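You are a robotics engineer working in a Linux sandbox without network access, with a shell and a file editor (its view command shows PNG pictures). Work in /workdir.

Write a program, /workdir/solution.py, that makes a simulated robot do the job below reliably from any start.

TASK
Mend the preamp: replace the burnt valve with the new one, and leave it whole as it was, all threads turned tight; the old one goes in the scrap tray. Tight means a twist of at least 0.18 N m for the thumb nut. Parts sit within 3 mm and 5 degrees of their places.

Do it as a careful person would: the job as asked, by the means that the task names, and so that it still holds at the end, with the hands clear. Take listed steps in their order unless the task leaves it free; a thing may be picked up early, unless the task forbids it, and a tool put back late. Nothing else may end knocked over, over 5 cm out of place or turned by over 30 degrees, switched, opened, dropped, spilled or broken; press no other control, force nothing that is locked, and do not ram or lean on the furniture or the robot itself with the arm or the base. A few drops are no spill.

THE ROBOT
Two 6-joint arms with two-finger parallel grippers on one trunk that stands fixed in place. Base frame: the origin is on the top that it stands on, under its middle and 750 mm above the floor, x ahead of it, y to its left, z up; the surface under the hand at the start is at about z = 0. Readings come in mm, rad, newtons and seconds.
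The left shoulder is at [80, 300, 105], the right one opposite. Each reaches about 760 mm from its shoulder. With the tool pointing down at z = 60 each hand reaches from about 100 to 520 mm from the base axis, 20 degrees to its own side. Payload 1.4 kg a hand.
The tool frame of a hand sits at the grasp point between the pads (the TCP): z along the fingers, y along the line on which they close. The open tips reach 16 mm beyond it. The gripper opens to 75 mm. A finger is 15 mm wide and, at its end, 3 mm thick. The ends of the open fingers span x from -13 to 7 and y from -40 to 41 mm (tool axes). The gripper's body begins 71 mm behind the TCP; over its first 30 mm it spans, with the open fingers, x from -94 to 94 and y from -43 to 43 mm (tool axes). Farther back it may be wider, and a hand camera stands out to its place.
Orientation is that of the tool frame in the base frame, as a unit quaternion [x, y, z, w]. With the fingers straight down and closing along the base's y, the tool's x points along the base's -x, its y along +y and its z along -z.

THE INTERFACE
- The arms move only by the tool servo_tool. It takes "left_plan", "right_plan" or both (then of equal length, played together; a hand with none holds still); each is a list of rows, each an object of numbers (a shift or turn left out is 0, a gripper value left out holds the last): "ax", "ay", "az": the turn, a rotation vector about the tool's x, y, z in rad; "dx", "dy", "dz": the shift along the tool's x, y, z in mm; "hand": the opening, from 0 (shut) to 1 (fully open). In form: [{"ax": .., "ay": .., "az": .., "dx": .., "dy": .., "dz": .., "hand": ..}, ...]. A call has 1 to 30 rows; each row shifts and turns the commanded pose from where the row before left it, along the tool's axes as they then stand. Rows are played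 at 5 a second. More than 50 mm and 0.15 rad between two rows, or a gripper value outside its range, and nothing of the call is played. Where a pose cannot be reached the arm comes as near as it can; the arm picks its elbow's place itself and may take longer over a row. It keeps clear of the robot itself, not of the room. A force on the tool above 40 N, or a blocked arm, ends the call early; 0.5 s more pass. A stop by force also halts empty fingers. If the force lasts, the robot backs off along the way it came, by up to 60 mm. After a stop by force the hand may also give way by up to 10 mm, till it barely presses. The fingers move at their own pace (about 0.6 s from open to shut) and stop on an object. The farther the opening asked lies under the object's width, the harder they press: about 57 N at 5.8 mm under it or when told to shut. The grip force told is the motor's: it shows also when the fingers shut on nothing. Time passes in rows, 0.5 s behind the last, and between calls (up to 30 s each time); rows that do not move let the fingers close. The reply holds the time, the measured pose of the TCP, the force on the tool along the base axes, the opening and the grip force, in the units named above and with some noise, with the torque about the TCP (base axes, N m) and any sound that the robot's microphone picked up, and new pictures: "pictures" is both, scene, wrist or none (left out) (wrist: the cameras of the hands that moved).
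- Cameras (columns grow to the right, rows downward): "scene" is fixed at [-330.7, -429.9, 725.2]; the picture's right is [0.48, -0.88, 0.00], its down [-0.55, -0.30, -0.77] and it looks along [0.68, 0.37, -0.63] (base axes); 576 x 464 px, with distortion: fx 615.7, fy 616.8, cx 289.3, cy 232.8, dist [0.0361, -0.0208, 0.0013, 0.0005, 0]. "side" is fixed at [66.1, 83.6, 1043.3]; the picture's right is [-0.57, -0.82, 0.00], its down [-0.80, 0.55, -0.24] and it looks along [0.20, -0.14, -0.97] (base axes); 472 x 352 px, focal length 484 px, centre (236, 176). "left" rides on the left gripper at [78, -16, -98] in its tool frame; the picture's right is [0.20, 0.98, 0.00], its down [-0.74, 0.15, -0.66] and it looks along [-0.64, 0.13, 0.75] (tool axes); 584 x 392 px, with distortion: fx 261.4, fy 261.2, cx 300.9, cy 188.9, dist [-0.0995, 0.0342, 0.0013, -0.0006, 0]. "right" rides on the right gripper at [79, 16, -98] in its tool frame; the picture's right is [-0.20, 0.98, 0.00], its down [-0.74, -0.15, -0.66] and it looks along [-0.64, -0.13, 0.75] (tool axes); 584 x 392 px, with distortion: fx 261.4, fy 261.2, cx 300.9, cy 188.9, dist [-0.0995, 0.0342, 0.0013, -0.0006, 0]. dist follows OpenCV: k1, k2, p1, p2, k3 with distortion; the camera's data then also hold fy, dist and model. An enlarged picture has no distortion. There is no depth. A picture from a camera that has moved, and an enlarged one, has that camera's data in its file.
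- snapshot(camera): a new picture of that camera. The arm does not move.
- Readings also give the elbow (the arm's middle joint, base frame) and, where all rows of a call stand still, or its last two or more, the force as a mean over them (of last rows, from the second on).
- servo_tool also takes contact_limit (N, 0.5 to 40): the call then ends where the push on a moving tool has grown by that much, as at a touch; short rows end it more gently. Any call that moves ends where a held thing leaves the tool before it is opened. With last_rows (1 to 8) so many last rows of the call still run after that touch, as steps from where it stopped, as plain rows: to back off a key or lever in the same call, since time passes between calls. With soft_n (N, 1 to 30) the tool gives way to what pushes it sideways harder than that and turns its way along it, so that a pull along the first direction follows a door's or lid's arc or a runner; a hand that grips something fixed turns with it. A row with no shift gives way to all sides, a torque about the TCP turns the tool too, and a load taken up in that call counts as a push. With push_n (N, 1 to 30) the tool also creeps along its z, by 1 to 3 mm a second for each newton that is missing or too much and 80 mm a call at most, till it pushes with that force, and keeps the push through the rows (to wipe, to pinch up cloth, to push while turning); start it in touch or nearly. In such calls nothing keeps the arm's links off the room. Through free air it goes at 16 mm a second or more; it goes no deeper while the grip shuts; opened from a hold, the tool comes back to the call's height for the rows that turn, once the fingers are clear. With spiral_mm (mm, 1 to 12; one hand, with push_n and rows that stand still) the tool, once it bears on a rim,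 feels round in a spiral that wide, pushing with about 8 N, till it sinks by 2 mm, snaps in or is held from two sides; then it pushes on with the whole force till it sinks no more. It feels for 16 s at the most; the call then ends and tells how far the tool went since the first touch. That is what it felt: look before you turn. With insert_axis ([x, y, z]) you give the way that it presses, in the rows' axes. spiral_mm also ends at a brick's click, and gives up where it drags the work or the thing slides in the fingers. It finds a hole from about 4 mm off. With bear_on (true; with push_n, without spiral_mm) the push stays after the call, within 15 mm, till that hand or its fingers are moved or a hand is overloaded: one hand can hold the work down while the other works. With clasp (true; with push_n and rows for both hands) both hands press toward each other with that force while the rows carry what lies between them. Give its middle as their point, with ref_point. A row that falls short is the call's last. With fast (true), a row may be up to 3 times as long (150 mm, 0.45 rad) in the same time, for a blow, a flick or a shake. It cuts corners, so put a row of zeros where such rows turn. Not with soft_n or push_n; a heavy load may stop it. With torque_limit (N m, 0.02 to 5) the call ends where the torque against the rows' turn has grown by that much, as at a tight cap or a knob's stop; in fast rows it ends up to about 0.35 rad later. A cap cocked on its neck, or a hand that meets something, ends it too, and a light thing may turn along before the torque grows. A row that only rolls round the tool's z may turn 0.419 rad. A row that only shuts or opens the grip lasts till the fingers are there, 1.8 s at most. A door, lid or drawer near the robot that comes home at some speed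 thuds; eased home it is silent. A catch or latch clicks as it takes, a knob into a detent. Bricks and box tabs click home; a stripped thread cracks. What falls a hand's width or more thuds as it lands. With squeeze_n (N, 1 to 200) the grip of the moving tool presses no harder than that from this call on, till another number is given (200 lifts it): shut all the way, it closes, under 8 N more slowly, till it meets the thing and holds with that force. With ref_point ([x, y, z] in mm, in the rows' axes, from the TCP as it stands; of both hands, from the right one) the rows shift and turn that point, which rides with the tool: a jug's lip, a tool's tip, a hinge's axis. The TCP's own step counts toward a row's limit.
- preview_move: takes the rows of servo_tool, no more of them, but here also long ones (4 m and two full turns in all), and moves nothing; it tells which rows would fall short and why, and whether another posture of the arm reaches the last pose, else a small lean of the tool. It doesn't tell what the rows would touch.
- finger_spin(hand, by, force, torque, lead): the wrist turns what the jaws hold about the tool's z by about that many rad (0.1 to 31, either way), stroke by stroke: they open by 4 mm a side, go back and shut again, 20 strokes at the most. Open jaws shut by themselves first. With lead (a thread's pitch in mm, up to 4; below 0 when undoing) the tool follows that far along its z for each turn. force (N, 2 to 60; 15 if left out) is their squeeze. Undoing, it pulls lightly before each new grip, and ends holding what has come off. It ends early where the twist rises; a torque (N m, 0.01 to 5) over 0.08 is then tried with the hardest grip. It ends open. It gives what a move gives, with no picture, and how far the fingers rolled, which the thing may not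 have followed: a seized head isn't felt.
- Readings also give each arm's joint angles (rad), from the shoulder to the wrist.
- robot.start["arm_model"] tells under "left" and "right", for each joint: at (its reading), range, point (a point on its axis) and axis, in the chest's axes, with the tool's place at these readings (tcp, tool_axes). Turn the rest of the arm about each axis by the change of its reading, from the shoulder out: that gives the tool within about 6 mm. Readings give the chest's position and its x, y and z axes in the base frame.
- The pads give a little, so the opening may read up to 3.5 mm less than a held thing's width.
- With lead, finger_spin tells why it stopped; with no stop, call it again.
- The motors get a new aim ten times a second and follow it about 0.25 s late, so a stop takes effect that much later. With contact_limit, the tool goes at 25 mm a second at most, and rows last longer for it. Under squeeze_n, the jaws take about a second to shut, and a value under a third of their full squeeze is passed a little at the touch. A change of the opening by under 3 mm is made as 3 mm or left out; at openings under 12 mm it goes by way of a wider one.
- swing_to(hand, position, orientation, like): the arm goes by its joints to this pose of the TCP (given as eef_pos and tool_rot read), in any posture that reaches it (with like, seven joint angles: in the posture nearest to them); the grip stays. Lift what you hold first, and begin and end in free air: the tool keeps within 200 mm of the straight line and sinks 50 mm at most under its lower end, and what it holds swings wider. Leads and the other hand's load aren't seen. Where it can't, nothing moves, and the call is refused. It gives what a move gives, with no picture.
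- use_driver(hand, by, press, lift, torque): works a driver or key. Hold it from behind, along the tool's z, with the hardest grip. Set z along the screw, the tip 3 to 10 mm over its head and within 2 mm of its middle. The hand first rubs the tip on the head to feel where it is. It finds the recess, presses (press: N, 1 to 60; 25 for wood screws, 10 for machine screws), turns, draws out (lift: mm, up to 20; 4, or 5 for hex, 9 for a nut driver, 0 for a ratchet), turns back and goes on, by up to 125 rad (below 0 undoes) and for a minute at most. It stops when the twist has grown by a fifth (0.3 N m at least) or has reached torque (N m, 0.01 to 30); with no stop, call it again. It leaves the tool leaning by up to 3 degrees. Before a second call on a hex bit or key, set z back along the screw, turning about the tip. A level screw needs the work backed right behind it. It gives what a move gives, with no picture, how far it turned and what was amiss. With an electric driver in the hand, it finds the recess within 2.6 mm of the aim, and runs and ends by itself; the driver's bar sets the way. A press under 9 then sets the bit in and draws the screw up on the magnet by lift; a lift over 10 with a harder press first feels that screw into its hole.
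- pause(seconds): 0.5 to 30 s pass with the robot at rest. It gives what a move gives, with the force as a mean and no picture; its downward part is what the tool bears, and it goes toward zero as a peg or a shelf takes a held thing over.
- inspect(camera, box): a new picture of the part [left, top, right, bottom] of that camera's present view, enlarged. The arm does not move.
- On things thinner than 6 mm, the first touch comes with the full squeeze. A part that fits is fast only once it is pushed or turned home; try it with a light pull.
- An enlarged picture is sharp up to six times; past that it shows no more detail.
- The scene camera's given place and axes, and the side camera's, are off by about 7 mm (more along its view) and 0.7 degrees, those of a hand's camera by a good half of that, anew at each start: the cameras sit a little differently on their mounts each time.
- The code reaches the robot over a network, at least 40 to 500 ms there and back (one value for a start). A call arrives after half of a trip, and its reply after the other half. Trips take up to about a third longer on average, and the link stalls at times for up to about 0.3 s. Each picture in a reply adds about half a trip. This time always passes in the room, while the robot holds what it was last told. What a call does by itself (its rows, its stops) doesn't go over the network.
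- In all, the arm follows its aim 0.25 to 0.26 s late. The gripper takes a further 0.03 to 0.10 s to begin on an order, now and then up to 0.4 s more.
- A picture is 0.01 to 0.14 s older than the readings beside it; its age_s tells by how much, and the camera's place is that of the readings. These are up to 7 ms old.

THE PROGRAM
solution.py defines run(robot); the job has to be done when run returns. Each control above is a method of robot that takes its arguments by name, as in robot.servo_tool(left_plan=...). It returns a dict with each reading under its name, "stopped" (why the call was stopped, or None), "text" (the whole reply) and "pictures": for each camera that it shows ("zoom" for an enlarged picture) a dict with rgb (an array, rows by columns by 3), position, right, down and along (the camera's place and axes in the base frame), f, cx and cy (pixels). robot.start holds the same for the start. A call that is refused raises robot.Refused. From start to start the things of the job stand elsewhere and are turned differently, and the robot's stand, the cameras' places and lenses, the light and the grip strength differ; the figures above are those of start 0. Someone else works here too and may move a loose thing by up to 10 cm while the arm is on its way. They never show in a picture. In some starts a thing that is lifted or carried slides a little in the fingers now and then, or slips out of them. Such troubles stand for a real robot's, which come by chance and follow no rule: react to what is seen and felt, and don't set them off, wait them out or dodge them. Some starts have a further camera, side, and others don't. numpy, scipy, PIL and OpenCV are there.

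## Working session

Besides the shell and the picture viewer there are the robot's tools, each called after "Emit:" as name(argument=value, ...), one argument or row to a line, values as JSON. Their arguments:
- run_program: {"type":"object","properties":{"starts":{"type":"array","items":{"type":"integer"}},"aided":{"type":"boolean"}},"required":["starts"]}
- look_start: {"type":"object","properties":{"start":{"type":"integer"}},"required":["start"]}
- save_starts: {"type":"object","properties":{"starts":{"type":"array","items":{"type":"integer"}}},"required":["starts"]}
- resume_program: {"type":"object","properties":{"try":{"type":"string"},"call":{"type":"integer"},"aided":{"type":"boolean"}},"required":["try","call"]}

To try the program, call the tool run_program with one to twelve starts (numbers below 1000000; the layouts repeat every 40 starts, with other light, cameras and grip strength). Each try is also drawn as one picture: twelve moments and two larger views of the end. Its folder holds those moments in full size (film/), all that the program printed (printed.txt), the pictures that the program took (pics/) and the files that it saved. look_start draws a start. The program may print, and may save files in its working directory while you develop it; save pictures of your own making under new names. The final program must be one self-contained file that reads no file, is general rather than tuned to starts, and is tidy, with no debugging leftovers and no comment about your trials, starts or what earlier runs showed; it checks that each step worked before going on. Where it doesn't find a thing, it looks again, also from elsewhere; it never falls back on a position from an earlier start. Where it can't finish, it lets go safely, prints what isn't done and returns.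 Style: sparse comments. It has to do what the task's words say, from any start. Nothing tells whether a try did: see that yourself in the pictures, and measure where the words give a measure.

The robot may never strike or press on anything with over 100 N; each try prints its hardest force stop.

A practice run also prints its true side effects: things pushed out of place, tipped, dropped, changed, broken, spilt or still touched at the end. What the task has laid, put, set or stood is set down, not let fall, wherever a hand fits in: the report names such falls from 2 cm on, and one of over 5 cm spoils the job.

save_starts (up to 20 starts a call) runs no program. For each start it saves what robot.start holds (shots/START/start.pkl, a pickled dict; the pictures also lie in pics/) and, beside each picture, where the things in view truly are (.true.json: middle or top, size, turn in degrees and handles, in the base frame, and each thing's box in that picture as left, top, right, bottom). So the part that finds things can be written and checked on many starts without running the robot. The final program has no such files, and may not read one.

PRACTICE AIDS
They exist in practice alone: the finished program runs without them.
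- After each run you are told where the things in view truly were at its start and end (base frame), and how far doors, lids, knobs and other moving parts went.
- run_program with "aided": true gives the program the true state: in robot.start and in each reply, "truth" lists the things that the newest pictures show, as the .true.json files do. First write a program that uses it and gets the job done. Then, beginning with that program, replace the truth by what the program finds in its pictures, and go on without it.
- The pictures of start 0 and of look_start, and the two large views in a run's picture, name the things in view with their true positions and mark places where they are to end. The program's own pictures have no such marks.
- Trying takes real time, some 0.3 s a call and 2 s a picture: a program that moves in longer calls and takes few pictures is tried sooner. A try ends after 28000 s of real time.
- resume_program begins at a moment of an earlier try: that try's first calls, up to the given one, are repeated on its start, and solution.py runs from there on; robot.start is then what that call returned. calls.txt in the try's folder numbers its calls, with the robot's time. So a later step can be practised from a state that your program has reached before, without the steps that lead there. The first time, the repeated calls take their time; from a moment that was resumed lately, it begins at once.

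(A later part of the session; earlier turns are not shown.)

```bash
cd /workdir; ls; wc -l src/*.py; cat mk.sh; cat src/a1.py
```

```text
__pycache__
ana1.py
cal2.py
cal3.py
cal4.py
cal_fing.py
cal_pre.py
dv.py
ed.py
fake.py
fing.pkl
hold.pkl
kin.py
lg.sh
mk.sh
mont.py
ov.py
pics
pre.pkl
runs
shots
slam.py
solution.py
src
start0
stiff.py
summ.py
t_cal.py
t_search.py
tl.sh
tr.py
v
viewlog.py
   228 src/a0.py
   278 src/a1.py
    69 src/dbg.py
    80 src/devlib.py
    39 src/e1.py
    47 src/e2.py
    33 src/e3.py
    31 src/e4.py
    28 src/e5.py
   271 src/j0.py
   647 src/j1.py
   381 src/v0.py
   383 src/v1.py
  2515 total
cat src/v1.py src/a1.py src/dbg.py src/j1.py src/$1.py > solution.py; python3 -m py_compile solution.py; date


# ---------------------------------------------------------------- the arms

# A finger's outline in the tool frame, with the jaws shut; the left hand is the mirror image.
FINGERS = np.array([
    [[5.6, -23.7, -69.9], [7.0, -22.2, -49.8], [7.3, -6.7, -13.2], [7.2, -2.1, 13.0],
     [6.5, 0.1, 14.7], [-5.9, 0.5, 13.1], [-45.0, -1.5, -30.4]],
    [[6.3, 25.7, -62.1], [6.6, 25.5, -54.9], [6.6, 7.9, -12.9], [6.4, 3.2, 13.6],
     [6.0, 0.6, 16.5], [-8.6, 0.0, 10.3], [-45.0, 2.2, -30.3]]])
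FINGER_EDGES = ((1, 2), (2, 3), (3, 5), (5, 6), (2, 6), (1, 6), (4, 7), (6, 8), (5, 7))
RAILS = np.array([[[6.6, -11.5, -64.6], [6.6, -5.5, -64.6]], [[-0.7, 6.0, -71.2], [-0.5, 24.0, -71.3]]])
MOUNTS = {'right': pose([78.6, 16.3, -98.3], rad([-29.51, -36.24, 96.81])),
          'left': pose([78.6, -16.3, -98.7], rad([-34.34, -27.98, 74.72]))}
OPEN = 75.0
TIP = 15.0
STICTION = rad([0.4, 0.8, 0.8, 0.5, 0.5, 0.6])
LAG = rad([0.28, 0.6, 0.62, 0.4, 0.38, 0.45])
STIFFNESS = np.array([80.0, 80, 80, 10, 10, 10])
SHAKE = (1.5, -1.35, 1.2, -1.05, 0.95, -0.85, 0.75, -0.65, 0.55, -0.45, 0.3, 0)


class Trouble(Exception):
    pass


class Slipped(Trouble):
    pass


class Missing(Trouble):
    def __init__(self, thing):
        super().__init__(f'the {thing.name} is not to be seen')
        self.thing = thing


def hand_pose(p, yaw, lean=0.0, toward=None):
    """Fingers down at p, the camera looking along yaw; the fingers lean toward that bearing."""
    toward = yaw if toward is None else toward
    return pose(p, lean * np.array([np.sin(toward), -np.cos(toward), 0])) @ pose(turn=Z * yaw) @ pose(turn=Y * np.pi)


def blend(A, B, share):
    out = A @ pose(turn=turn_of(inv(A) @ B) * share)
    out[:3, 3] = A[:3, 3] + (B[:3, 3] - A[:3, 3]) * share
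    return out


class Arm:
    def __init__(self, robot, side, readings):
        self.robot, self.side, self.readings = robot, side, readings
        model, chest = robot.start['arm_model'][side], np.array(robot.start['chest position'])
        self.used = [i for i, axis in enumerate(model['axis']) if norm(axis) > 0.5]
        self.zero = np.array(model['at'])[self.used]
        self.low, self.high = (np.array(model['range'])[self.used] + rad([1.2, -1.2])).T
        self.pivots = np.array(model['point'])[self.used] + chest
        self.axes = unit(np.array(model['axis'])[self.used])
        self.home = frame(model['tool_axes'], np.array(model['tcp']) + chest)
        self.mirror = np.array([1, 1 if side == 'right' else -1, 1])
        self.mount, self.lens = MOUNTS[side], Picture(robot.start['pictures'][side])
        self.offset = np.zeros(6)
        self.aim, self.holds, self.sightings = self.q, 0.0, []

    def read(self, name):
        return np.array(self.readings[f'{self.side}_{name}'])

    q = property(lambda self: self.read('joint angles')[self.used])
    width = property(lambda self: float(self.read('width')))
    tool = property(lambda self: self.forward(self.q + self.offset))
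    T = tool
    camera = property(lambda self: self.tool @ self.mount)

    def chain(self, q):
        T, points, axes = np.eye(4), [], []
        for point, axis, angle in zip(self.pivots, self.axes, q - self.zero):
            points.append(apply(T, point))
            axes.append(T[:3, :3] @ axis)
            T = T @ pose(point, axis * angle) @ pose(-point)
        return T @ self.home, np.array(points), np.array(axes)

    def forward(self, q):
        return self.chain(q)[0]

    def solve(self, T, near=None, point=(0, 0, 0)):
        """Motor angles for the true pose T. At a joint's end the point keeps its place and the tool leans."""
        q = np.clip(self.aim if near is None else near, self.low, self.high)
        for _ in range(40):
            now, points, axes = self.chain(q + self.offset)
            p = apply(now, point)
            miss = np.r_[apply(T, point) - p, 25 * turn_of(T @ inv(now))]
            J = np.vstack([np.cross(axes, p - points).T, 25 * axes.T])
            free = np.ones(6, bool)
            for _ in range(3):
                step = np.linalg.solve((J * free).T @ (J * free) + 2 * np.eye(6), (J * free).T @ miss)
                free &= ~(((q <= self.low) & (step < 0)) | ((q >= self.high) & (step > 0)))
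            before, q = q, np.clip(q + step * min(1, 0.35 / (np.abs(step).max() + 1e-12)), self.low, self.high)
            if np.abs(q - before).max() < 2e-5:
                break
        return q

    def shortfall(self, T):
        """How far the arm stays from T: degrees of lean, and as many again for each mm."""
        off = inv(T) @ self.forward(self.solve(T, self.zero) + self.offset)
        return np.degrees(norm(turn_of(off))) + norm(off[:3, 3])

    def call(self, name, **options):
        reply = getattr(self.robot, name)(**options)
        self.readings.update({k: v for k, v in reply.items() if k.startswith(('left_', 'right_'))})
        return reply

    def play(self, aims, opening=None, **options):
        """Lead the motors' aim through these joint angles, after setting the jaws; returns the last reply."""
        rows = [] if opening is None else [{'hand': float(np.clip(opening / OPEN, 0, 1))}]
        T, pace = self.forward(self.aim), 3 if options.get('fast') else 1
        for q in aims:
            goal = self.forward(q)
            whole = inv(T) @ goal
            n = int(max(norm(whole[:3, 3]) / 48, norm(turn_of(whole)) / 0.146) / pace) + 1
            for after in [blend(T, goal, k / n) for k in range(1, n)] + [goal]:
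                step, T = inv(T) @ after, after
                rows.append(dict(zip(('dx', 'dy', 'dz', 'ax', 'ay', 'az'),
                                     np.r_[step[:3, 3], turn_of(step)].tolist())))
            self.aim = q
        if opening:
            self.holds = 0.0
        for k in range(0, len(rows), 30):
            reply = self.call('servo_tool', **{f'{self.side}_plan': rows[k:k + 30]}, **options)
            reply['cut'] = bool(reply['stopped']) or 'out of reach' in reply['text']
            if reply['cut']:
                self.aim = self.q
                break
        if self.holds and reply['stopped']:
            self.call('pause', seconds=1)
        if self.width < self.holds - 8:
            self.holds = 0.0
            raise Slipped('a thing slipped out of the fingers')
        if reply['cut'] and 'torque_limit' not in options:
            raise Trouble(f'the {self.side} arm is stopped on its way')
        return reply

    def route(self, poses, step=30.0, turn=0.13, point=(0, 0, 0), since=None):
        """Joint angles along straight lines through these true poses."""
        q, T, out = self.q, self.tool if since is None else since, []
        for goal in poses:
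            whole = inv(T) @ goal
            n = int(max(norm(whole[:3, 3]) / step, norm(turn_of(whole)) / turn)) + 1
            for k in range(1, n + 1):
                q = self.solve(blend(T, goal, k / n), q, point)
                out.append(q)
            T = goal
        return out

    def led(self, path):
        """The aims that make the motors follow this path despite their friction."""
        out, before, lead = [], self.q, np.clip((self.aim - self.q) / LAG, -1, 1)
        for q in path:
            lead = np.clip(lead + (q - before) / rad(0.1), -1, 1)
            out.append(np.clip(q + lead * LAG, self.low - rad(0.9), self.high + rad(0.9)))
            before = q
        return out

    def move(self, *poses, step=30.0, turn=0.13, point=(0, 0, 0), free=True, **options):
        """Follow the poses. In free air, what the joints miss is put down to their sag."""
        path = self.route(poses, step, turn, point)
        reply = self.play(self.led(path), **options)
        if free and not reply['cut']:
            self.aim = self.aim + 0.35 * np.clip(self.q - path[-1], -STICTION, STICTION)
        return reply

    def press(self, T, force):
        """Hold the pose, bear straight down with about this force and ease off again."""
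        q = self.solve(T, self.q)
        tool, points, axes = self.chain(q + self.offset)
        push = -np.cross(axes, tool[:3, 3] - points)[:, 2] * force / 1000 / STIFFNESS
        shares = (0, 0.2, 0.4, 0.55, 0.7, 0.8, 0.9, 1, 1, 1, 1, 0.8, 0.6, 0.4, 0.2, 0.1)
        return self.play([np.clip(q + push * share, self.low, self.high) for share in shares])

    def settle(self, T, within=0.8, tries=4, point=(0, 0, 0)):
        """Shake the joints down on to T; returns the distance that is left."""
        goal = self.solve(T, point=point)
        for k in range(tries):
            self.play([np.clip(goal + STICTION * a * (1, 1, -1, 1, 1, 1), self.low - rad(0.9),
                               self.high + rad(0.9)) for a in SHAKE])
            miss = norm(apply(self.tool, point) - apply(self.forward(goal + self.offset), point))
            if miss < within:
                break
            self.aim = self.aim + (0.9 if miss > 2 else 0.5) * (self.q - goal)
        return miss

    def grip(self, opening, squeeze=200):
        return self.play([], opening, squeeze_n=squeeze)

    def bearing(self, p):
        return np.arctan2(*(np.array(p) - self.pivots[0])[1::-1])

    def box(self, P, zoom):
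        """The part of the picture, smaller by zoom, around a point in the camera's frame."""
        half = self.lens.size / zoom / 2
        centre = np.clip(self.lens.project(np.array(P)), half, self.lens.size - half)
        return np.r_[centre - half, centre + half]

    def fingers(self):
        return (FINGERS + np.array([-1, 1])[:, None, None] * Y * self.width / 2) * self.mirror

    def points(self, opening):
        """Points all over the hand, in the tool frame."""
        parts = [Box((-94, -43, -101), (94, 43, -71), ANY).points(), Box((-50, -62, -75), (10, 62, -66), ANY).points()]
        for finger, side in zip(FINGERS, (-1, 1)):
            corners = np.vstack([finger, [[7, 0, -66], [-45, 0, -66]]]) + side * Y * opening / 2
            parts += [np.linspace(corners[i], corners[j], 7) for i, j in FINGER_EDGES]
        return np.vstack(parts) * self.mirror

    def picture(self, box=None):
        if box is None:
            reply = self.robot.snapshot(camera=self.side)
        else:
            reply = self.robot.inspect(camera=self.side, box=[int(v) for v in box])
        return Picture(next(iter(reply['pictures'].values())))

    def masked(self, pic, load=()):
        """Mark where the hand and its load hide the view."""
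        parts = [np.array([[7, -62, -64], [7, 40, -64], [0, 62, -70], [25, 62, -100], [25, -62, -100]]) * self.mirror]
        for finger in self.fingers():
            y = finger[4, 1]
            parts += [np.vstack([finger[2:], [7, y, -13]]),
                      np.vstack([finger[[0, 1, 2, 6]], [7, y, -13], [7, y, -70], [-45, y, -70], [6, finger[0, 1], -72]])]
        pic.hidden[:] = 0
        for points in parts + [apply(thing.at, thing.points) for thing in load]:
            pic.hide(apply(inv(self.mount), points))
        return pic

    def find_camera(self):
        """Measure how the camera sits on its mount from the outline of the open fingers."""
        parts = [line(a, b, a - 20 * Z, DARK, 1.2) for a, b in RAILS * self.mirror]
        for finger in self.fingers():
            parts += [line(a, b, finger.mean(0), DARK, 2.2) for a, b in zip(finger, finger[1:])]
        rows = np.vstack(parts)
        pic, stated = self.picture(), inv(MOUNTS[self.side])
        starts = []
        for depth in (-7, 0, 7):
            for T in shifted(pic, lambda eye: rows, pose(Z * depth) @ stated, 20, 2):
                starts.append(pose(apply(T, (0, 0, -25)) - apply(stated, (0, 0, -25))) @ stated)
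        best = max((fit([pic], lambda eye: rows, stated, 12, 0.8, MOUNTS[self.side][:3, 3],
                        (10, 8, 6, 4, 3, 2, 2), T) for T in starts), key=lambda f: f.count)
        self.mount = inv(best.T)
        return best.share

    def calibrate(self, name, seen):
        """Find the joints' offsets that make all views of the things on the table agree."""
        if any(name == known and np.abs(q - self.q).max() < 0.08 for known, q, _ in self.sightings[-1:]):
            return
        self.sightings = self.sightings[-13:] + [(name, self.q, self.mount @ seen)]

        def misses(degrees):
            out, before = [degrees / (1, 1, 1, 4, 4, 4)], {}
            for known, q, S in self.sightings:
                tool = self.forward(q + rad(degrees))
                yaw = yaw_of(tool @ S)
                p = tool[:3, 3] - apply(pose(turn=Z * yaw), inv(S)[:3, 3])
                out.append(np.r_[(tool @ S)[:2, 2] / rad(0.8), p[2] / 2])
                if known in before:
                    out.append(np.r_[(p - before[known][0])[:2] / 2.5, wrap(yaw - before[known][1], np.pi / 2) / rad(0.6)])
                before[known] = p, yaw
            return np.concatenate(out)

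        rough = least_squares(misses, np.degrees(self.offset), loss='soft_l1', max_nfev=8).x
        self.offset = rad(least_squares(misses, rough, loss='cauchy', f_scale=2, max_nfev=6).x)

    def level(self, seen, height=0.0):
        """Correct the joints' offsets by a thing that stands upright; returns where it stands."""
        loose = np.array([1.0, 1.0, 1.0, 2.0, 1.5, 1.0])
        for _ in range(3):
            T, points, axes = self.chain(self.q + self.offset)
            thing = T @ self.mount @ seen
            miss = np.r_[np.cross(thing[:3, 2], Z)[:2], height - thing[2, 3]]
            J = np.vstack([axes[:, :2].T, np.cross(axes, thing[:3, 3] - points)[:, 2]]) * loose
            self.offset = self.offset + loose * (np.linalg.pinv(J) @ miss)
        return self.camera @ seen
```

```bash
cd /workdir; cat src/j1.py
```

```text
# ---------------------------------------------------------------- the things

def bulk(x, y, r, z0, z1):
    """A cylinder that is in the way but shows no dependable edges."""
    return Cylinder(x, y, r, z0, z1, ANY, False, False, False)


STUDS = np.array([[21.0, 0, 114], [-101.0, 0, 114]])
SOCKETS = np.array([[-14.0, 0, 51.5], [-66.0, 0, 51.5]])
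CAGE_AT = np.array([-40.0, 0, 36])
STUD_TIP = 14.0
THREAD = 6.2
PITCH = 1.0
SPIGOT = 13.5
NUT_GRIP = 19.0
PREAMP = [Box((-130, -75, 3), (130, 75, 36), LIGHT, 2.7, creases=False),
          Box((62.4, -4.7, 30), (120, 59.9, 87.8), DARK, 6, creases=False, foot=False),
          Cylinder(91, -42.2, 12, 36, 76.5, ANY, foot=False, sides=False)]
PREAMP += [bulk(x, y, 3, 36, z + STUD_TIP) for x, y, z in STUDS] + [bulk(x, y, 17, 36, 51) for x, y, _ in SOCKETS]
CAGE = [Box((-74.9, -27.8, 0), (74.9, 27.8, 78), DARK)]
NUT = [Cylinder(0, 0, 13.0, 5.1, 15.1, BRASS), bulk(0, 0, 7, 0, 5)]
VALVE = [Cylinder(0, 0, 15.7, 0.7, 18.5, DARK, top=False), bulk(0, 0, 13.9, 18.5, 44.5),
         Cylinder(0, 0, 13.96, 44.6, 53, ANY, top=False, sides=False), bulk(0, 0, 9, -SPIGOT, 58)]
HOLDER = [Box((-35, -35, 0), (35, 35, 20), WOOD, 1.7, creases=False)]
TRAY = [Box((-60, -75, 0), (60, 75, 30), RED, 2.5, creases=False)]
ROBOT = [bulk(0, 0, 50, 0, 90), bulk(0, 0, 30, 0, 600), bulk(60, 300, 60, 0, 150), bulk(60, -300, 60, 0, 150)]


class Thing:
    """A thing that stands on the table (on is None), sits on another one or is held by an arm."""

    def __init__(self, name, solids, on=None, at=None, width=0.0, turns=(0,)):
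        self.name, self.solids, self.on, self.at, self.width, self.turns = name, solids, on, at, width, turns
        self.points = np.vstack([solid.points() for solid in solids])
        self.top = self.points[:, 2].max()

    @property
    def T(self):
        return self.at if self.on is None else self.on.T @ self.at

    @property
    def placed(self):
        return self.at is not None and (not isinstance(self.on, Thing) or self.on.placed)

    def put(self, on, T):
        self.on, self.at = on, T if on is None else inv(on.T) @ T


def up(T, by):
    return pose(Z * by) @ T


def upright(T):
    return pose(T[:3, 3], Z * yaw_of(T))


def stripe(pic, T):
    """The turn that brings a valve's -y to its white stripe, or None where no stripe shows."""
    eye = inv(T)[:3, 3]
    a = np.arctan2(eye[1], eye[0]) + rad(np.arange(-82, 83))
    wall = np.array([np.column_stack([15.4 * np.cos(a), 15.4 * np.sin(a), 0 * a + z]) for z in (5, 8, 11, 14)])
    white = np.sqrt(pic.sample(pic.project(apply(T, wall))).min(-1)).min(0)
    band = np.convolve(white, np.ones(11) / 11, 'same')
    flank = np.convolve(white, np.ones(3) / 3, 'same')
    k = np.arange(12, len(a) - 12)
    score = band[k] - np.maximum(flank[k - 11], flank[k + 11])
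    best = k[score.argmax()]
    near = slice(best - 10, best + 11)
    weight = np.clip(white[near] - band[best] + 0.6 * score.max(), 1e-6, 0.4 * abs(score.max()) + 1e-6)
    log('stripe', '%.1f' % score.max(), 'off axis', best - 82, '%.1f' % np.degrees(wrap(weight @ a[near] / weight.sum() + np.pi / 2)))  #D
    return pose(turn=Z * (weight @ a[near] / weight.sum() + np.pi / 2)) if score.max() > 2 else None


# ---------------------------------------------------------------- the job

class Job:
    def __init__(self, robot):
        readings = dict(robot.start)
        self.right, self.left = Arm(robot, 'right', readings), Arm(robot, 'left', readings)
        self.preamp = Thing('preamp', PREAMP, turns=range(-45, 46, 5))
        self.holder = Thing('valve holder', HOLDER, turns=range(-39, 45, 13))
        self.tray = Thing('scrap tray', TRAY, turns=range(-91, 90, 7))
        self.cage = Thing('cage', CAGE, self.preamp, pose(CAGE_AT), 55, range(-84, 85, 7))
        self.nuts = [Thing('thumb nut', NUT, self.preamp, pose(p), 25.4) for p in STUDS]
        self.valves = [Thing('valve', VALVE, self.preamp, pose(p), 27.6) for p in SOCKETS]
        self.new = Thing('new valve', VALVE, self.holder, pose(Z * 20), 27.6)
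        self.things = [self.preamp, self.holder, self.tray, self.cage, self.new] + self.nuts + self.valves
        self.burnt = None

    # ------------------------------------------------------------ seeing

    def others(self, *skip, frame=np.eye(4)):
        return [Placed(solid, inv(frame) @ t.T) for t in self.things if t.placed and t not in skip
                for solid in t.solids]

    def outline(self, thing, without=()):
        """The outline of a thing with what sits on it, less what other things hide."""
        riders = [t for t in self.things if t.on is thing and t not in without]
        solids = thing.solids + [Placed(solid, t.at) for t in riders for solid in t.solids]
        return shape(solids, self.others(thing, *riders, *self.load(self.right), *self.load(self.left), frame=thing.T))

    def accept(self, arm, thing, found):
        if found.share < (0.6 if thing.solids is NUT else 0.74) or found.count < 25:
            return False
        if thing in (self.preamp, self.holder, self.tray) and found.count > 60:
            arm.calibrate(thing.name, found.T)
        thing.put(None, upright(arm.camera @ found.T) if thing.solids is NUT else arm.level(found.T))
        return True

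    def scan(self, arm, pic, outline, near, turns, span):
        """The best fit of an outline among the poses round that one."""
        turns = [pose(turn=Z * (yaw_of(near) + rad(a))) for a in turns]
        fits = [fit([pic], outline, inv(arm.camera) @ T, 12, 4, reaches=(14, 10, 8, 6, 4, 3, 2, 2))
                for T in search(pic, arm.camera, outline, near[:3, 3] * (1, 1, 0), span, turns)]
        log('scan', ['%.2f/%d' % (f.share, f.count) for f in fits])  #D
        return max(fits, key=lambda f: f.count * f.share)

    def see(self, arm, thing, reach=12, without=()):
        """Measure a thing near where it is believed to stand; returns the picture if it is there."""
        pic = arm.masked(arm.picture(), self.load(arm))
        T0, outline = inv(arm.camera) @ thing.T, self.outline(thing, without)
        if thing.solids is NUT:
            found = match(pic, outline, T0, (15, 15, 3), (1, 1, 0.1), reach)
        else:
            found = match(pic, outline, T0, 10, 4, reach, inv(T0)[:3, 3])
        good = self.accept(arm, thing, found)
        if not good:
            log('poor', '%.2f' % found.share, found.count)  #D
            found = self.scan(arm, pic, outline, thing.T, [a for a in thing.turns if abs(a) < 8], 0)
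            good = found.count > 45 and self.accept(arm, thing, found)
        note(pic, thing.name, found.T, outline)  #D
        log('see', thing.name, arm.side, pic.index, '%.2f' % found.share, found.count, thing.T[:3, 3], '%.2f' % np.degrees(yaw_of(thing.T)), 'tool in it', (inv(thing.T) @ arm.tool)[:3, 3], 'off', np.degrees(arm.offset))  #D
        return pic if good else None

    def look(self, arm, thing, reach=12, without=()):
        pic = self.see(arm, thing, reach, without)
        if not pic:
            raise Missing(thing)
        return pic

    def seek(self, arm, thing):
        """Search the present view for a thing that stands on the table, round where it was."""
        pic = arm.masked(arm.picture(), self.load(arm))
        outline = shape(thing.solids + [Placed(solid, t.at) for t in self.things if t.on is thing for solid in t.solids])
        found = self.scan(arm, pic, outline, thing.T, thing.turns, 90)
        good = self.accept(arm, thing, found)
        note(pic, thing.name, found.T, outline)  #D
        log('seek', thing.name, arm.side, pic.index, good and thing.T[:3, 3], good and np.degrees(yaw_of(thing.T)), 'off', np.degrees(arm.offset))  #D
        return good

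    def vantage(self, arm, cloud):
        """A pose of the hand, high over everything, from which its camera has a good view of these points."""
        blind, body = arm.masked(arm.lens, self.load(arm)), self.body(arm, arm.width)
        height = max(165, 140 + body[:, 2].max())
        views = [hand_pose((x, y, height), arm.bearing((x, y, 0)) + rad(yaw), rad(lean))
                 for x in range(110, 321, 35) for y in np.arange(-420, 100, 40) * arm.mirror[1]
                 for yaw in range(-60, 61, 20) for lean in (5, 20)]
        merits = []
        for view in views:
            camera = view @ arm.mount
            P = apply(inv(camera), cloud)
            steep = np.minimum(unit(camera[:3, 3] - cloud)[:, 2], 0.75)
            shown = blind.shows(blind.project(P), 15) & (P[:, 2] > 50)
            merits.append((shown * steep).mean() - norm((view - arm.tool)[:3, 3]) / 1200
                          - norm(turn_of(inv(view) @ arm.tool)) / 25)
        for k in np.argsort(merits)[::-1]:
            if clearance(apply(views[k], body), ROBOT) > 30 and arm.shortfall(views[k]) < 2:
                log('vantage', views[k][:3, 3], np.degrees(yaw_of(views[k] @ pose(turn=Y * np.pi))), merits[k])  #D
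                return views[k]
        raise Trouble('there is no place to look from')

    def hunt(self, arm, thing):
        """Look for a thing from above, from one place after another."""
        self.make_way(arm)
        for shift in ((0, 0), (-80, 0), (0, 80), (80, 0), (0, -80)):
            self.travel(arm, self.vantage(arm, apply(thing.T, thing.points) + (*shift, 0)))
            if self.seek(arm, thing):
                return
        raise Trouble(f'the {thing.name} cannot be found')

    def measure(self, arm, pic, thing, mm, deg):
        """Measure how a thing sits on the one below it, which this picture has just placed."""
        found = match(pic, self.outline(thing), inv(arm.camera) @ thing.T, mm, deg)
        if found.share > 0.55:
            thing.put(thing.on, arm.camera @ found.T)
        note(pic, thing.name, found.T, self.outline(thing))  #D
        log('measure', thing.name, pic.index, '%.2f' % found.share, found.count, thing.at[:3, 3], np.degrees(turn_of(thing.at)))  #D
        return found.share > 0.55

    def close_up(self, arm, P):
        return arm.masked(arm.picture(arm.box(apply(inv(arm.camera), P), 2)))

    def in_hand(self, arm, thing):
        """Measure how a held thing sits between the fingers."""
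        middle = apply(thing.T, thing.points.mean(0))
        pic = arm.masked(arm.picture()) if thing is self.cage else self.close_up(arm, middle)
        outline = shape([Placed(solid, thing.at) for solid in thing.solids])
        for reach, slide, tilt in ((10, 1.5, 2), (40, 6, 10)):
            found = match(pic, outline, inv(arm.mount), (slide, 1, slide), (1.5, tilt, 1.5), reach)
            if found.share > 0.75:
                break
        if found.share > 0.5:
            thing.at = arm.mount @ found.T @ thing.at
        if thing is self.new:
            spin = stripe(pic, inv(arm.mount) @ thing.at)
            thing.at = thing.at if spin is None else thing.at @ spin
        note(pic, thing.name, found.T, outline)  #D
        log('in hand', thing.name, pic.index, reach, '%.2f' % found.share, found.count, inv(thing.at)[:3, 3], 'axis', np.degrees(thing.at[:2, 2]))  #D

    # ------------------------------------------------------------ moving

    def load(self, arm):
        return [t for t in self.things if t.on is arm]

    def body(self, arm, opening):
        return np.vstack([arm.points(opening)] + [apply(t.at, t.points) for t in self.load(arm)])

    def travel(self, arm, goal, opening=None):
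        """Go to a pose, as low over the things between as is safe."""
        start, obstacles = arm.tool, self.others(*self.load(arm)) + ROBOT
        points = self.body(arm, max(arm.width, opening or 0))
        middle = arm.forward((arm.q + arm.solve(goal, arm.zero)) / 2 + arm.offset)
        middle[:3, 3] = (start[:3, 3] + goal[:3, 3]) / 2
        ways = []
        for height in np.arange(min(start[2, 3], goal[2, 3], 214), 215, 10):
            way = [up(T, max(0, height - T[2, 3])) for T in (start, middle, goal)]
            swept = np.array([apply(arm.forward(q + arm.offset), points) for q in arm.route(way, 12, since=way[0])])
            ways.append((clearance(swept, obstacles).min(), way))
            if ways[-1][0] > 14:
                break
        gap, way = max(ways, key=lambda w: w[0])
        log('travel', arm.side, goal[:3, 3], 'height %.0f gap %.0f' % (way[1][2, 3], gap))  #D
        arm.move(*way, goal, opening=opening)

    def withdraw(self, arm):
        home = hand_pose(np.array([270, -345, 160]) * arm.mirror, rad(-12) * arm.mirror[1])
        if norm((home - arm.tool)[:3, 3]) > 20:
            self.travel(arm, home)

    def make_way(self, arm):
        self.withdraw(self.left if arm is self.right else self.right)

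    def choose(self, arm, thing, grasps, opening, places):
        """The grasp, in the thing's frame, that the arm reaches best at all these places, with room for the hand."""
        obstacles, points = self.others(thing) + ROBOT, arm.points(opening)
        costs = [0.1 * k + sum(arm.shortfall(T @ grasp) + max(0, 9 - clearance(apply(T @ grasp, points), obstacles))
                               for T in places) for k, grasp in enumerate(grasps)]
        log('choose', np.array(costs).round(1))  #D
        return grasps[int(np.argmin(costs))]

    def take(self, arm, thing, grasp, opening, squeeze):
        """Come down on a thing from above and shut the fingers on it."""
        base = thing.on or thing
        above = lambda: up(thing.T @ grasp, thing.top - grasp[2, 3] + TIP + 22)
        self.travel(arm, above(), opening)
        self.look(arm, base, 24)
        arm.move(above())
        arm.move(thing.T @ grasp, step=8)
        self.see(arm, base)
        arm.settle(thing.T @ grasp, 1.2)
        hand, seen = arm.tool, thing.T
        arm.grip(0, squeeze)
        if abs(arm.width - thing.width) > 4:
            arm.grip(opening)
            arm.move(above(), step=10)
            raise Trouble(f'the {thing.name} does not come between the fingers')
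        arm.holds = thing.width
        thing.put(arm, seen)
        self.in_hand(arm, thing)

    def release(self, arm, thing, on, opening):
        """Ease the push, open the fingers and go up clear of the thing."""
        hand = arm.tool
        arm.move(hand, free=False)
        thing.put(on, upright(thing.T))
        arm.grip(opening)
        arm.move(up(hand, thing.top + TIP + 14 - (inv(thing.T) @ hand)[2, 3]), step=8)

    def spot(self, arm, thing, near, opening):
        """A free place on the table for the held thing, with room for the open hand."""
        obstacles, points = self.others(thing) + ROBOT, self.body(arm, opening)[::2]
        held = inv(upright(thing.T)) @ arm.tool
        places = []
        for x in range(90, 300, 15):
            for y in range(-210, 120, 15):
                roll = arm.bearing((x, y, 0)) - yaw_of(held @ pose(turn=Y * np.pi))
                places += [(pose((x, y, 0), Z * (roll + rad(a))), abs(a)) for a in (-60, -30, 0, 30, 60)]
        gaps = clearance(np.array([apply(T @ held, points) for T, _ in places]), obstacles)
< truncated lines 291-332 >
...        log('feel', r, (inv(T) @ thing.T)[:3, 3])  #D
            if (inv(T) @ thing.T)[2, 3] < -4:
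                return
        raise Trouble(f'the {thing.name} does not go in')

    # ------------------------------------------------------------ the nuts

    def roll_range(self, k):
        """The widest arc of bearings, up to 200 degrees, over which the hand can stand upright on a stud."""
        p = apply(self.preamp.T, STUDS[k] + Z * (NUT_GRIP + 7))
        yaws = self.right.bearing(p) + rad(np.arange(-110, 111, 10))
        short = np.array([self.right.shortfall(hand_pose(p, yaw)) for yaw in yaws])
        for allowed in (0.7, 1.5, 2.5, 4, np.inf):
            runs = [(j - i, i, j) for i in range(len(yaws)) for j in range(i, min(i + 21, len(yaws)))
                    if short[i:j + 1].max() < allowed]
            if runs and max(runs)[0] >= 10 - allowed:
                break
        _, i, j = max(runs)
        log('range', np.degrees(yaws[[i, j]]), allowed)  #D
        return yaws[i], yaws[j]

    def on_stud(self, k, z, yaw):
        """The hand's pose on a nut that stands z above its seat."""
        return hand_pose(apply(self.preamp.T, STUDS[k] + Z * (z + NUT_GRIP)), yaw)

    def arc(self, k, z, a, b):
        return [self.on_stud(k, z, yaw) for yaw in np.linspace(a, b, int(abs(b - a) / 0.3) + 2)[1:]]

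    def nut_height(self, k):
        arm, nut = self.right, self.nuts[k]
        pic = self.see(arm, self.preamp, without=[nut])
        if pic:
            self.measure(arm, pic, nut, (0.5, 0.5, 4), (1, 1, 0.1))
        nut.at = pose(STUDS[k] + Z * (nut.at[2, 3] - STUDS[k][2]))
        return nut.at[2, 3] - STUDS[k][2]

    def unscrew(self, k):
        arm, nut = self.right, self.nuts[k]
        first, last = self.roll_range(k)
        gain = PITCH * (last - first) / (2 * np.pi)
        self.travel(arm, self.on_stud(k, 30, first), 44)
        self.look(arm, self.preamp, 24)
        z = max(0, self.nut_height(k))
        arm.move(self.on_stud(k, 30, first), self.on_stud(k, z, first), step=6)
        for stroke in range(int(2 * THREAD / gain)):
            if stroke % 4 == 0:
                z = np.clip(self.nut_height(k), max(0, z - 1), z + 1)
                arm.move(self.on_stud(k, z, first))
            start = arm.tool[2, 3] + gain
            z += gain
            nut.at = pose(STUDS[k] + Z * z)
            arm.move(*self.arc(k, z, first, last), self.on_stud(k, z + 6, last), turn=0.4, opening=0,
                     fast=stroke > 0, free=False)
            log('stroke', stroke, '%.1f' % z, 'rise %.1f' % (arm.tool[2, 3] - start), (inv(self.preamp.T) @ arm.tool)[:3, 3])  #D
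            if arm.tool[2, 3] - start > 3.2:
                arm.move(self.on_stud(k, z + 11, last), step=3, free=False)
                if arm.tool[2, 3] - start > 7:
                    break
            arm.move(self.on_stud(k, z, last), free=False)
            arm.move(*self.arc(k, z, last, first), turn=0.4, opening=44, fast=True)
        else:
            raise Trouble('a nut does not come off')
        nut.on, nut.at, arm.holds = arm, inv(hand_pose(Z * NUT_GRIP, 0)), nut.width
        arm.move(self.on_stud(k, STUD_TIP + 14, last), step=5)
        self.in_hand(arm, nut)

    def remove_nut(self, k):
        nut = self.nuts[k]
        if nut.on is self.preamp:
            self.unscrew(k)
        if nut.on is self.right:
            self.park(self.right, nut, (130, -110), 44)

    def start_nut(self, k):
        """Put the held nut on its stud."""
        arm, nut = self.right, self.nuts[k]
        last = self.roll_range(k)[1]
        nut.at = nut.at @ pose(turn=Z * yaw_of(inv(nut.at) @ pose(turn=Y * np.pi)))
        at = lambda z: pose(STUDS[k] + Z * z, Z * (last - yaw_of(self.preamp.T)))
        self.travel(arm, self.preamp.T @ at(STUD_TIP + 16) @ inv(nut.at))
        self.look(arm, self.preamp, 24)
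        self.in_hand(arm, nut)
        arm.move(*[self.preamp.T @ at(STUD_TIP + z) @ inv(nut.at) for z in (16, 4)], step=4, point=nut.at[:3, 3])
        self.align(arm, nut, at(STUD_TIP + 4))
        self.feel_in(arm, nut, at(STUD_TIP))
        arm.move(self.preamp.T @ at(THREAD - 2) @ inv(nut.at), step=2, free=False)
        self.see(arm, self.preamp)
        log('nut at', (inv(self.preamp.T) @ nut.T)[:3, 3])  #D
        nut.on, nut.at, arm.holds = self.preamp, pose(STUDS[k] + Z * THREAD), 0.0

    def run_down(self, k):
        arm, nut = self.right, self.nuts[k]
        first, last = self.roll_range(k)
        gain = PITCH * (last - first) / (2 * np.pi)
        z = THREAD
        for stroke in range(int(2.5 * THREAD / gain)):
            z = max(0, z - gain)
            reply = arm.move(*self.arc(k, z - 2, last, first), turn=0.4, opening=0, squeeze_n=15, fast=z > 1.2,
                             torque_limit=0.2, free=False)
            log('stroke', stroke, '%.1f' % z, (inv(self.preamp.T) @ arm.tool)[:3, 3], 'yaw %.0f' % np.degrees(yaw_of(arm.tool @ pose(turn=Y * np.pi))))  #D
            if reply['cut']:
                return
            arm.move(self.on_stud(k, z, first), free=False)
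            arm.move(*self.arc(k, z, first, last), turn=0.4, opening=44, fast=True)
            nut.at = pose(STUDS[k] + Z * z)
            z = np.clip(self.nut_height(k), z - 0.5, z + gain)
            arm.move(self.on_stud(k, z, last))
        raise Trouble('a nut does not run down')

    # ------------------------------------------------------------ the cage

    def take_cage(self):
        arm, cage, seat = self.right, self.cage, self.preamp.T @ pose(CAGE_AT)
        grasps = [hand_pose((0, 0, 46), yaw, rad(lean)) for lean in (6, 9, 12, 15, 18) for yaw in (np.pi, 0)]
        self.take(arm, cage, self.choose(arm, cage, grasps, OPEN, [cage.T, seat, up(seat, 100)]), OPEN, 40)

    def over_preamp(self, z):
        return self.preamp.T @ pose(CAGE_AT + Z * z) @ inv(self.cage.at)

    def remove_cage(self):
        arm, cage = self.right, self.cage
        if cage.on is self.preamp:
            self.take_cage()
            arm.move(up(arm.tool, 18), step=3, free=False)
            self.in_hand(arm, cage)
            self.see(arm, self.preamp)
            arm.move(self.over_preamp(102), step=8, point=cage.at[:3, 3])
            self.in_hand(arm, cage)
        if cage.on is arm:
            self.park(arm, cage, (170, 40), OPEN)

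    def refit_cage(self):
        arm, cage = self.right, self.cage
        self.make_way(arm)
        if cage.on is None:
            self.take_cage()
            arm.move(up(arm.tool, 20), step=6)
        self.hunt(arm, self.preamp)
        self.travel(arm, self.over_preamp(106))
        self.in_hand(arm, cage)
        arm.settle(self.over_preamp(102), 2, point=cage.at[:3, 3])
        for z in (80, 58):
            arm.move(self.over_preamp(z), step=4, free=False, point=cage.at[:3, 3])
            if (inv(self.over_preamp(z)) @ arm.tool)[2, 3] < -6:
                raise Trouble('the cage does not go down over the valves')
        self.see(arm, self.preamp)
        arm.move(self.over_preamp(20), step=5, point=cage.at[:3, 3])
        self.align(arm, cage, pose(CAGE_AT + Z * 20))
        self.feel_in(arm, cage, pose(CAGE_AT + Z * 15.5), rad(0.6))
        arm.move(self.over_preamp(-4), step=2.5, free=False)
        self.see(arm, self.preamp)
        log('cage at', (inv(self.preamp.T) @ cage.T)[:3, 3])  #D
        self.release(arm, cage, self.preamp, OPEN)
        self.measure(arm, self.look(arm, self.preamp, without=[cage]), cage, 3, 3)
        cage.at = pose(CAGE_AT)

    # ------------------------------------------------------------ the valves

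    def find_burnt(self):
        """A burnt valve's cap has turned white all over; a good one's is a dark mirror."""
        arm = self.right
        disc = np.array([(x, y, 53) for x in range(-6, 7, 2) for y in range(-6, 7, 2)])
        for p, yaw, lean in (((-40, -40, 150), 90, 0), ((-30, -75, 120), 100, 25)):
            self.travel(arm, self.preamp.T @ hand_pose(p, rad(yaw), rad(lean)), OPEN)
            self.look(arm, self.preamp, 24)
            pic = self.close_up(arm, apply(self.preamp.T, SOCKETS.mean(0) + Z * 40))
            caps = [np.percentile(pic.sample(pic.project(apply(inv(arm.camera) @ valve.T, disc))).mean(-1), 25)
                    for valve in self.valves]
            log('caps', caps)  #D
            if max(caps) > 1.6 * min(caps):
                self.burnt = int(np.argmax(caps))
                return
        raise Trouble('neither valve looks burnt')

    def pull(self, old):
        arm = self.right
        grasps = [hand_pose((0, 0, 44), rad(yaw), rad(lean)) for lean in (15, 25) for yaw in (180, 165, 150, 135, 90)]
        self.take(arm, old, self.choose(arm, old, grasps, 44, [old.T, up(old.T, 60)]), 44, 35)
        hand = arm.tool
        for pull in range(6, 43, 6):
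            arm.move(up(hand, pull), step=2, free=False)
            if arm.tool[2, 3] - hand[2, 3] > SPIGOT:
                break
        arm.move(up(hand, 50), step=5)
        self.in_hand(arm, old)

    def lay_in_tray(self, old):
        """Stand the valve's foot on the tray's floor, aslant, and let it swing down between the pads."""
        arm, tray = self.right, self.tray
        def floor():
            bearing = arm.bearing(tray.T[:3, 3])
            return pose(tray.T[:3, 3] + 4 * Z, Z * (bearing + wrap(yaw_of(tray.T) - bearing, np.pi / 2)))
        self.travel(arm, floor() @ hand_pose((0, 0, 110), 0, rad(-10)))
        self.look(arm, tray, 30)
        self.in_hand(arm, old)
        foot = apply(old.at, -SPIGOT * Z)
        slant, length = rad(35), norm(foot)
        lean = np.arctan2(foot[0], foot[2]) - slant
        way = [floor() @ hand_pose((length * np.sin(a) - 36, 0, length * np.cos(a) + 2 + 13 * s), 0, lean * (1 - s))
               for s, a in zip(np.linspace(0, 1, 8), np.linspace(slant, np.pi / 2, 8))]
        arm.move(up(way[0], 50), up(way[0], 15), step=10)
        arm.grip(0, 10)
        arm.move(up(way[0], -2), step=2.5, free=False)
        arm.move(*way, step=4, free=False)
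        hand = arm.tool
        old.on = old.at = None
        arm.grip(50)
        arm.move(up(hand, 80), step=10)
        arm.picture()  #D

    def scrap_old(self):
        if self.burnt is None:
            self.find_burnt()
        old = self.valves[self.burnt]
        if old.on is self.preamp:
            self.pull(old)
        if old.on is self.right:
            self.lay_in_tray(old)

    def take_new(self):
        arm, new, holder = self.left, self.new, self.holder
        for yaw in (0, -50, 50):
            self.travel(arm, pose(holder.T[:3, 3], Z * rad(yaw)) @ hand_pose((-50, 0, 120), 0, rad(15)), OPEN)
            self.look(arm, holder, 30)
            pic = self.close_up(arm, apply(new.T, 20 * Z))
            self.measure(arm, pic, new, (1.5, 1.5, 0.5), (1, 1, 0.1))
            spin = stripe(pic, inv(arm.camera) @ new.T)
            if spin is not None:
                break
        else:
            raise Trouble("the new valve's stripe is not to be seen")
        new.at = new.at @ spin
        seat = self.preamp.T @ pose(SOCKETS[self.burnt])
        grasps = [hand_pose((0, 0, 45), rad(yaw), rad(lean)) for lean in (30, 35, 25, 40) for yaw in (35, 45, 25, 15, 60)]
        self.take(arm, new, self.choose(arm, new, grasps, 40, [new.T, seat, up(seat, 50)]), 48, 35)
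        arm.move(up(arm.tool, SPIGOT + 20), step=3)

    def plug_in(self):
        arm, new, seat = self.left, self.new, SOCKETS[self.burnt]
        self.make_way(arm)
        if new.on is not arm:
            self.take_new()
        self.in_hand(arm, new)
        at = lambda z: self.preamp.T @ pose(seat + Z * z) @ inv(new.at)
        self.hunt(arm, self.preamp)
        self.travel(arm, at(40))
        self.look(arm, self.preamp, 20)
        self.in_hand(arm, new)
        arm.move(at(40), at(SPIGOT + 4), step=4, point=new.at[:3, 3])
        self.align(arm, new, pose(seat + Z * (SPIGOT + 4)))
        checkpoint(self, 'aligned')  #D
        self.close_up(arm, apply(self.preamp.T, seat))  #D
        self.feel_in(arm, new, pose(seat + Z * (SPIGOT - 1)), rad(2))
        arm.move(at(0), step=2, free=False)
        for force in (25, 29, 33, 36):
            self.see(arm, self.preamp)
            reply = arm.press(at(0), force)
            if 'snap' in reply['text'] or 'click' in reply['text']:
                break
        self.see(arm, self.preamp)  #D
        self.in_hand(arm, new)  #D
        log('push', force, (inv(self.preamp.T) @ new.T)[:3, 3], np.degrees(turn_of(inv(self.preamp.T) @ new.T)))  #D
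        self.release(arm, new, self.preamp, 40)
        self.look(arm, self.preamp, without=[new])
        self.measure(arm, self.close_up(arm, apply(new.T, 20 * Z)), new, (0.5, 0.5, 5), (2, 2, 0.1))
        new.at = pose(seat)

    # ------------------------------------------------------------ the whole

    def survey(self):
        right, left = self.right, self.left
        for arm in (right, left):
            arm.find_camera()
            arm.move(up(arm.tool, 160 - arm.tool[2, 3]), hand_pose(np.array([260, -300, 165]) * arm.mirror, 0))
        left.move(hand_pose((215, 205, 160), rad(-10)))
        right.move(hand_pose((200, -200, 168), rad(20)))
        for arm, thing, p in ((right, self.preamp, (270, -160, 0)), (right, self.tray, (290, -380, 0)),
                              (left, self.holder, (290, 190, 0))):
            thing.at = pose(p, Z * rad(-90))
            if not self.seek(arm, thing):
                self.hunt(arm, thing)
        self.travel(left, pose(self.holder.T[:3, 3]) @ hand_pose((-30, 80, 150), rad(-45), rad(15)))
        self.see(left, self.holder, 30)
        self.withdraw(left)

    def back_off(self, arm):
        """Go straight up, clear of everything."""
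        arm.move(arm.tool, free=False)
        if not arm.holds:
            arm.grip(max(44, min(OPEN, arm.width + 18)))
        lowest = apply(arm.tool, self.body(arm, arm.width))[:, 2].min()
        arm.move(up(arm.tool, np.clip(140 - lowest, 1, 110)), step=8)

    def recover(self, arm, thing):
        """Find a thing that has slipped out of the fingers."""
        log('SLIP', thing.name, thing.T[:3, 3])  #D
        thing.put(None, upright(up(thing.T, -thing.T[2, 3])))
        self.back_off(arm)
        tru(arm, camera=arm.side)  #D
        self.hunt(arm, thing)

    def attempt(self, arm, step, *details):
        """Do a step; after a trouble, get clear, look again and go on from where things stand."""
        for tries in range(4, -1, -1):
            try:
                return step(*details)
            except Trouble as trouble:
                log('TROUBLE', repr(trouble))  #D
                if not tries:
                    raise
                if isinstance(trouble, Slipped):
                    self.recover(arm, self.load(arm)[0])
                    continue
                self.back_off(arm)
                if isinstance(trouble, Missing):
                    self.hunt(arm, trouble.thing)
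```

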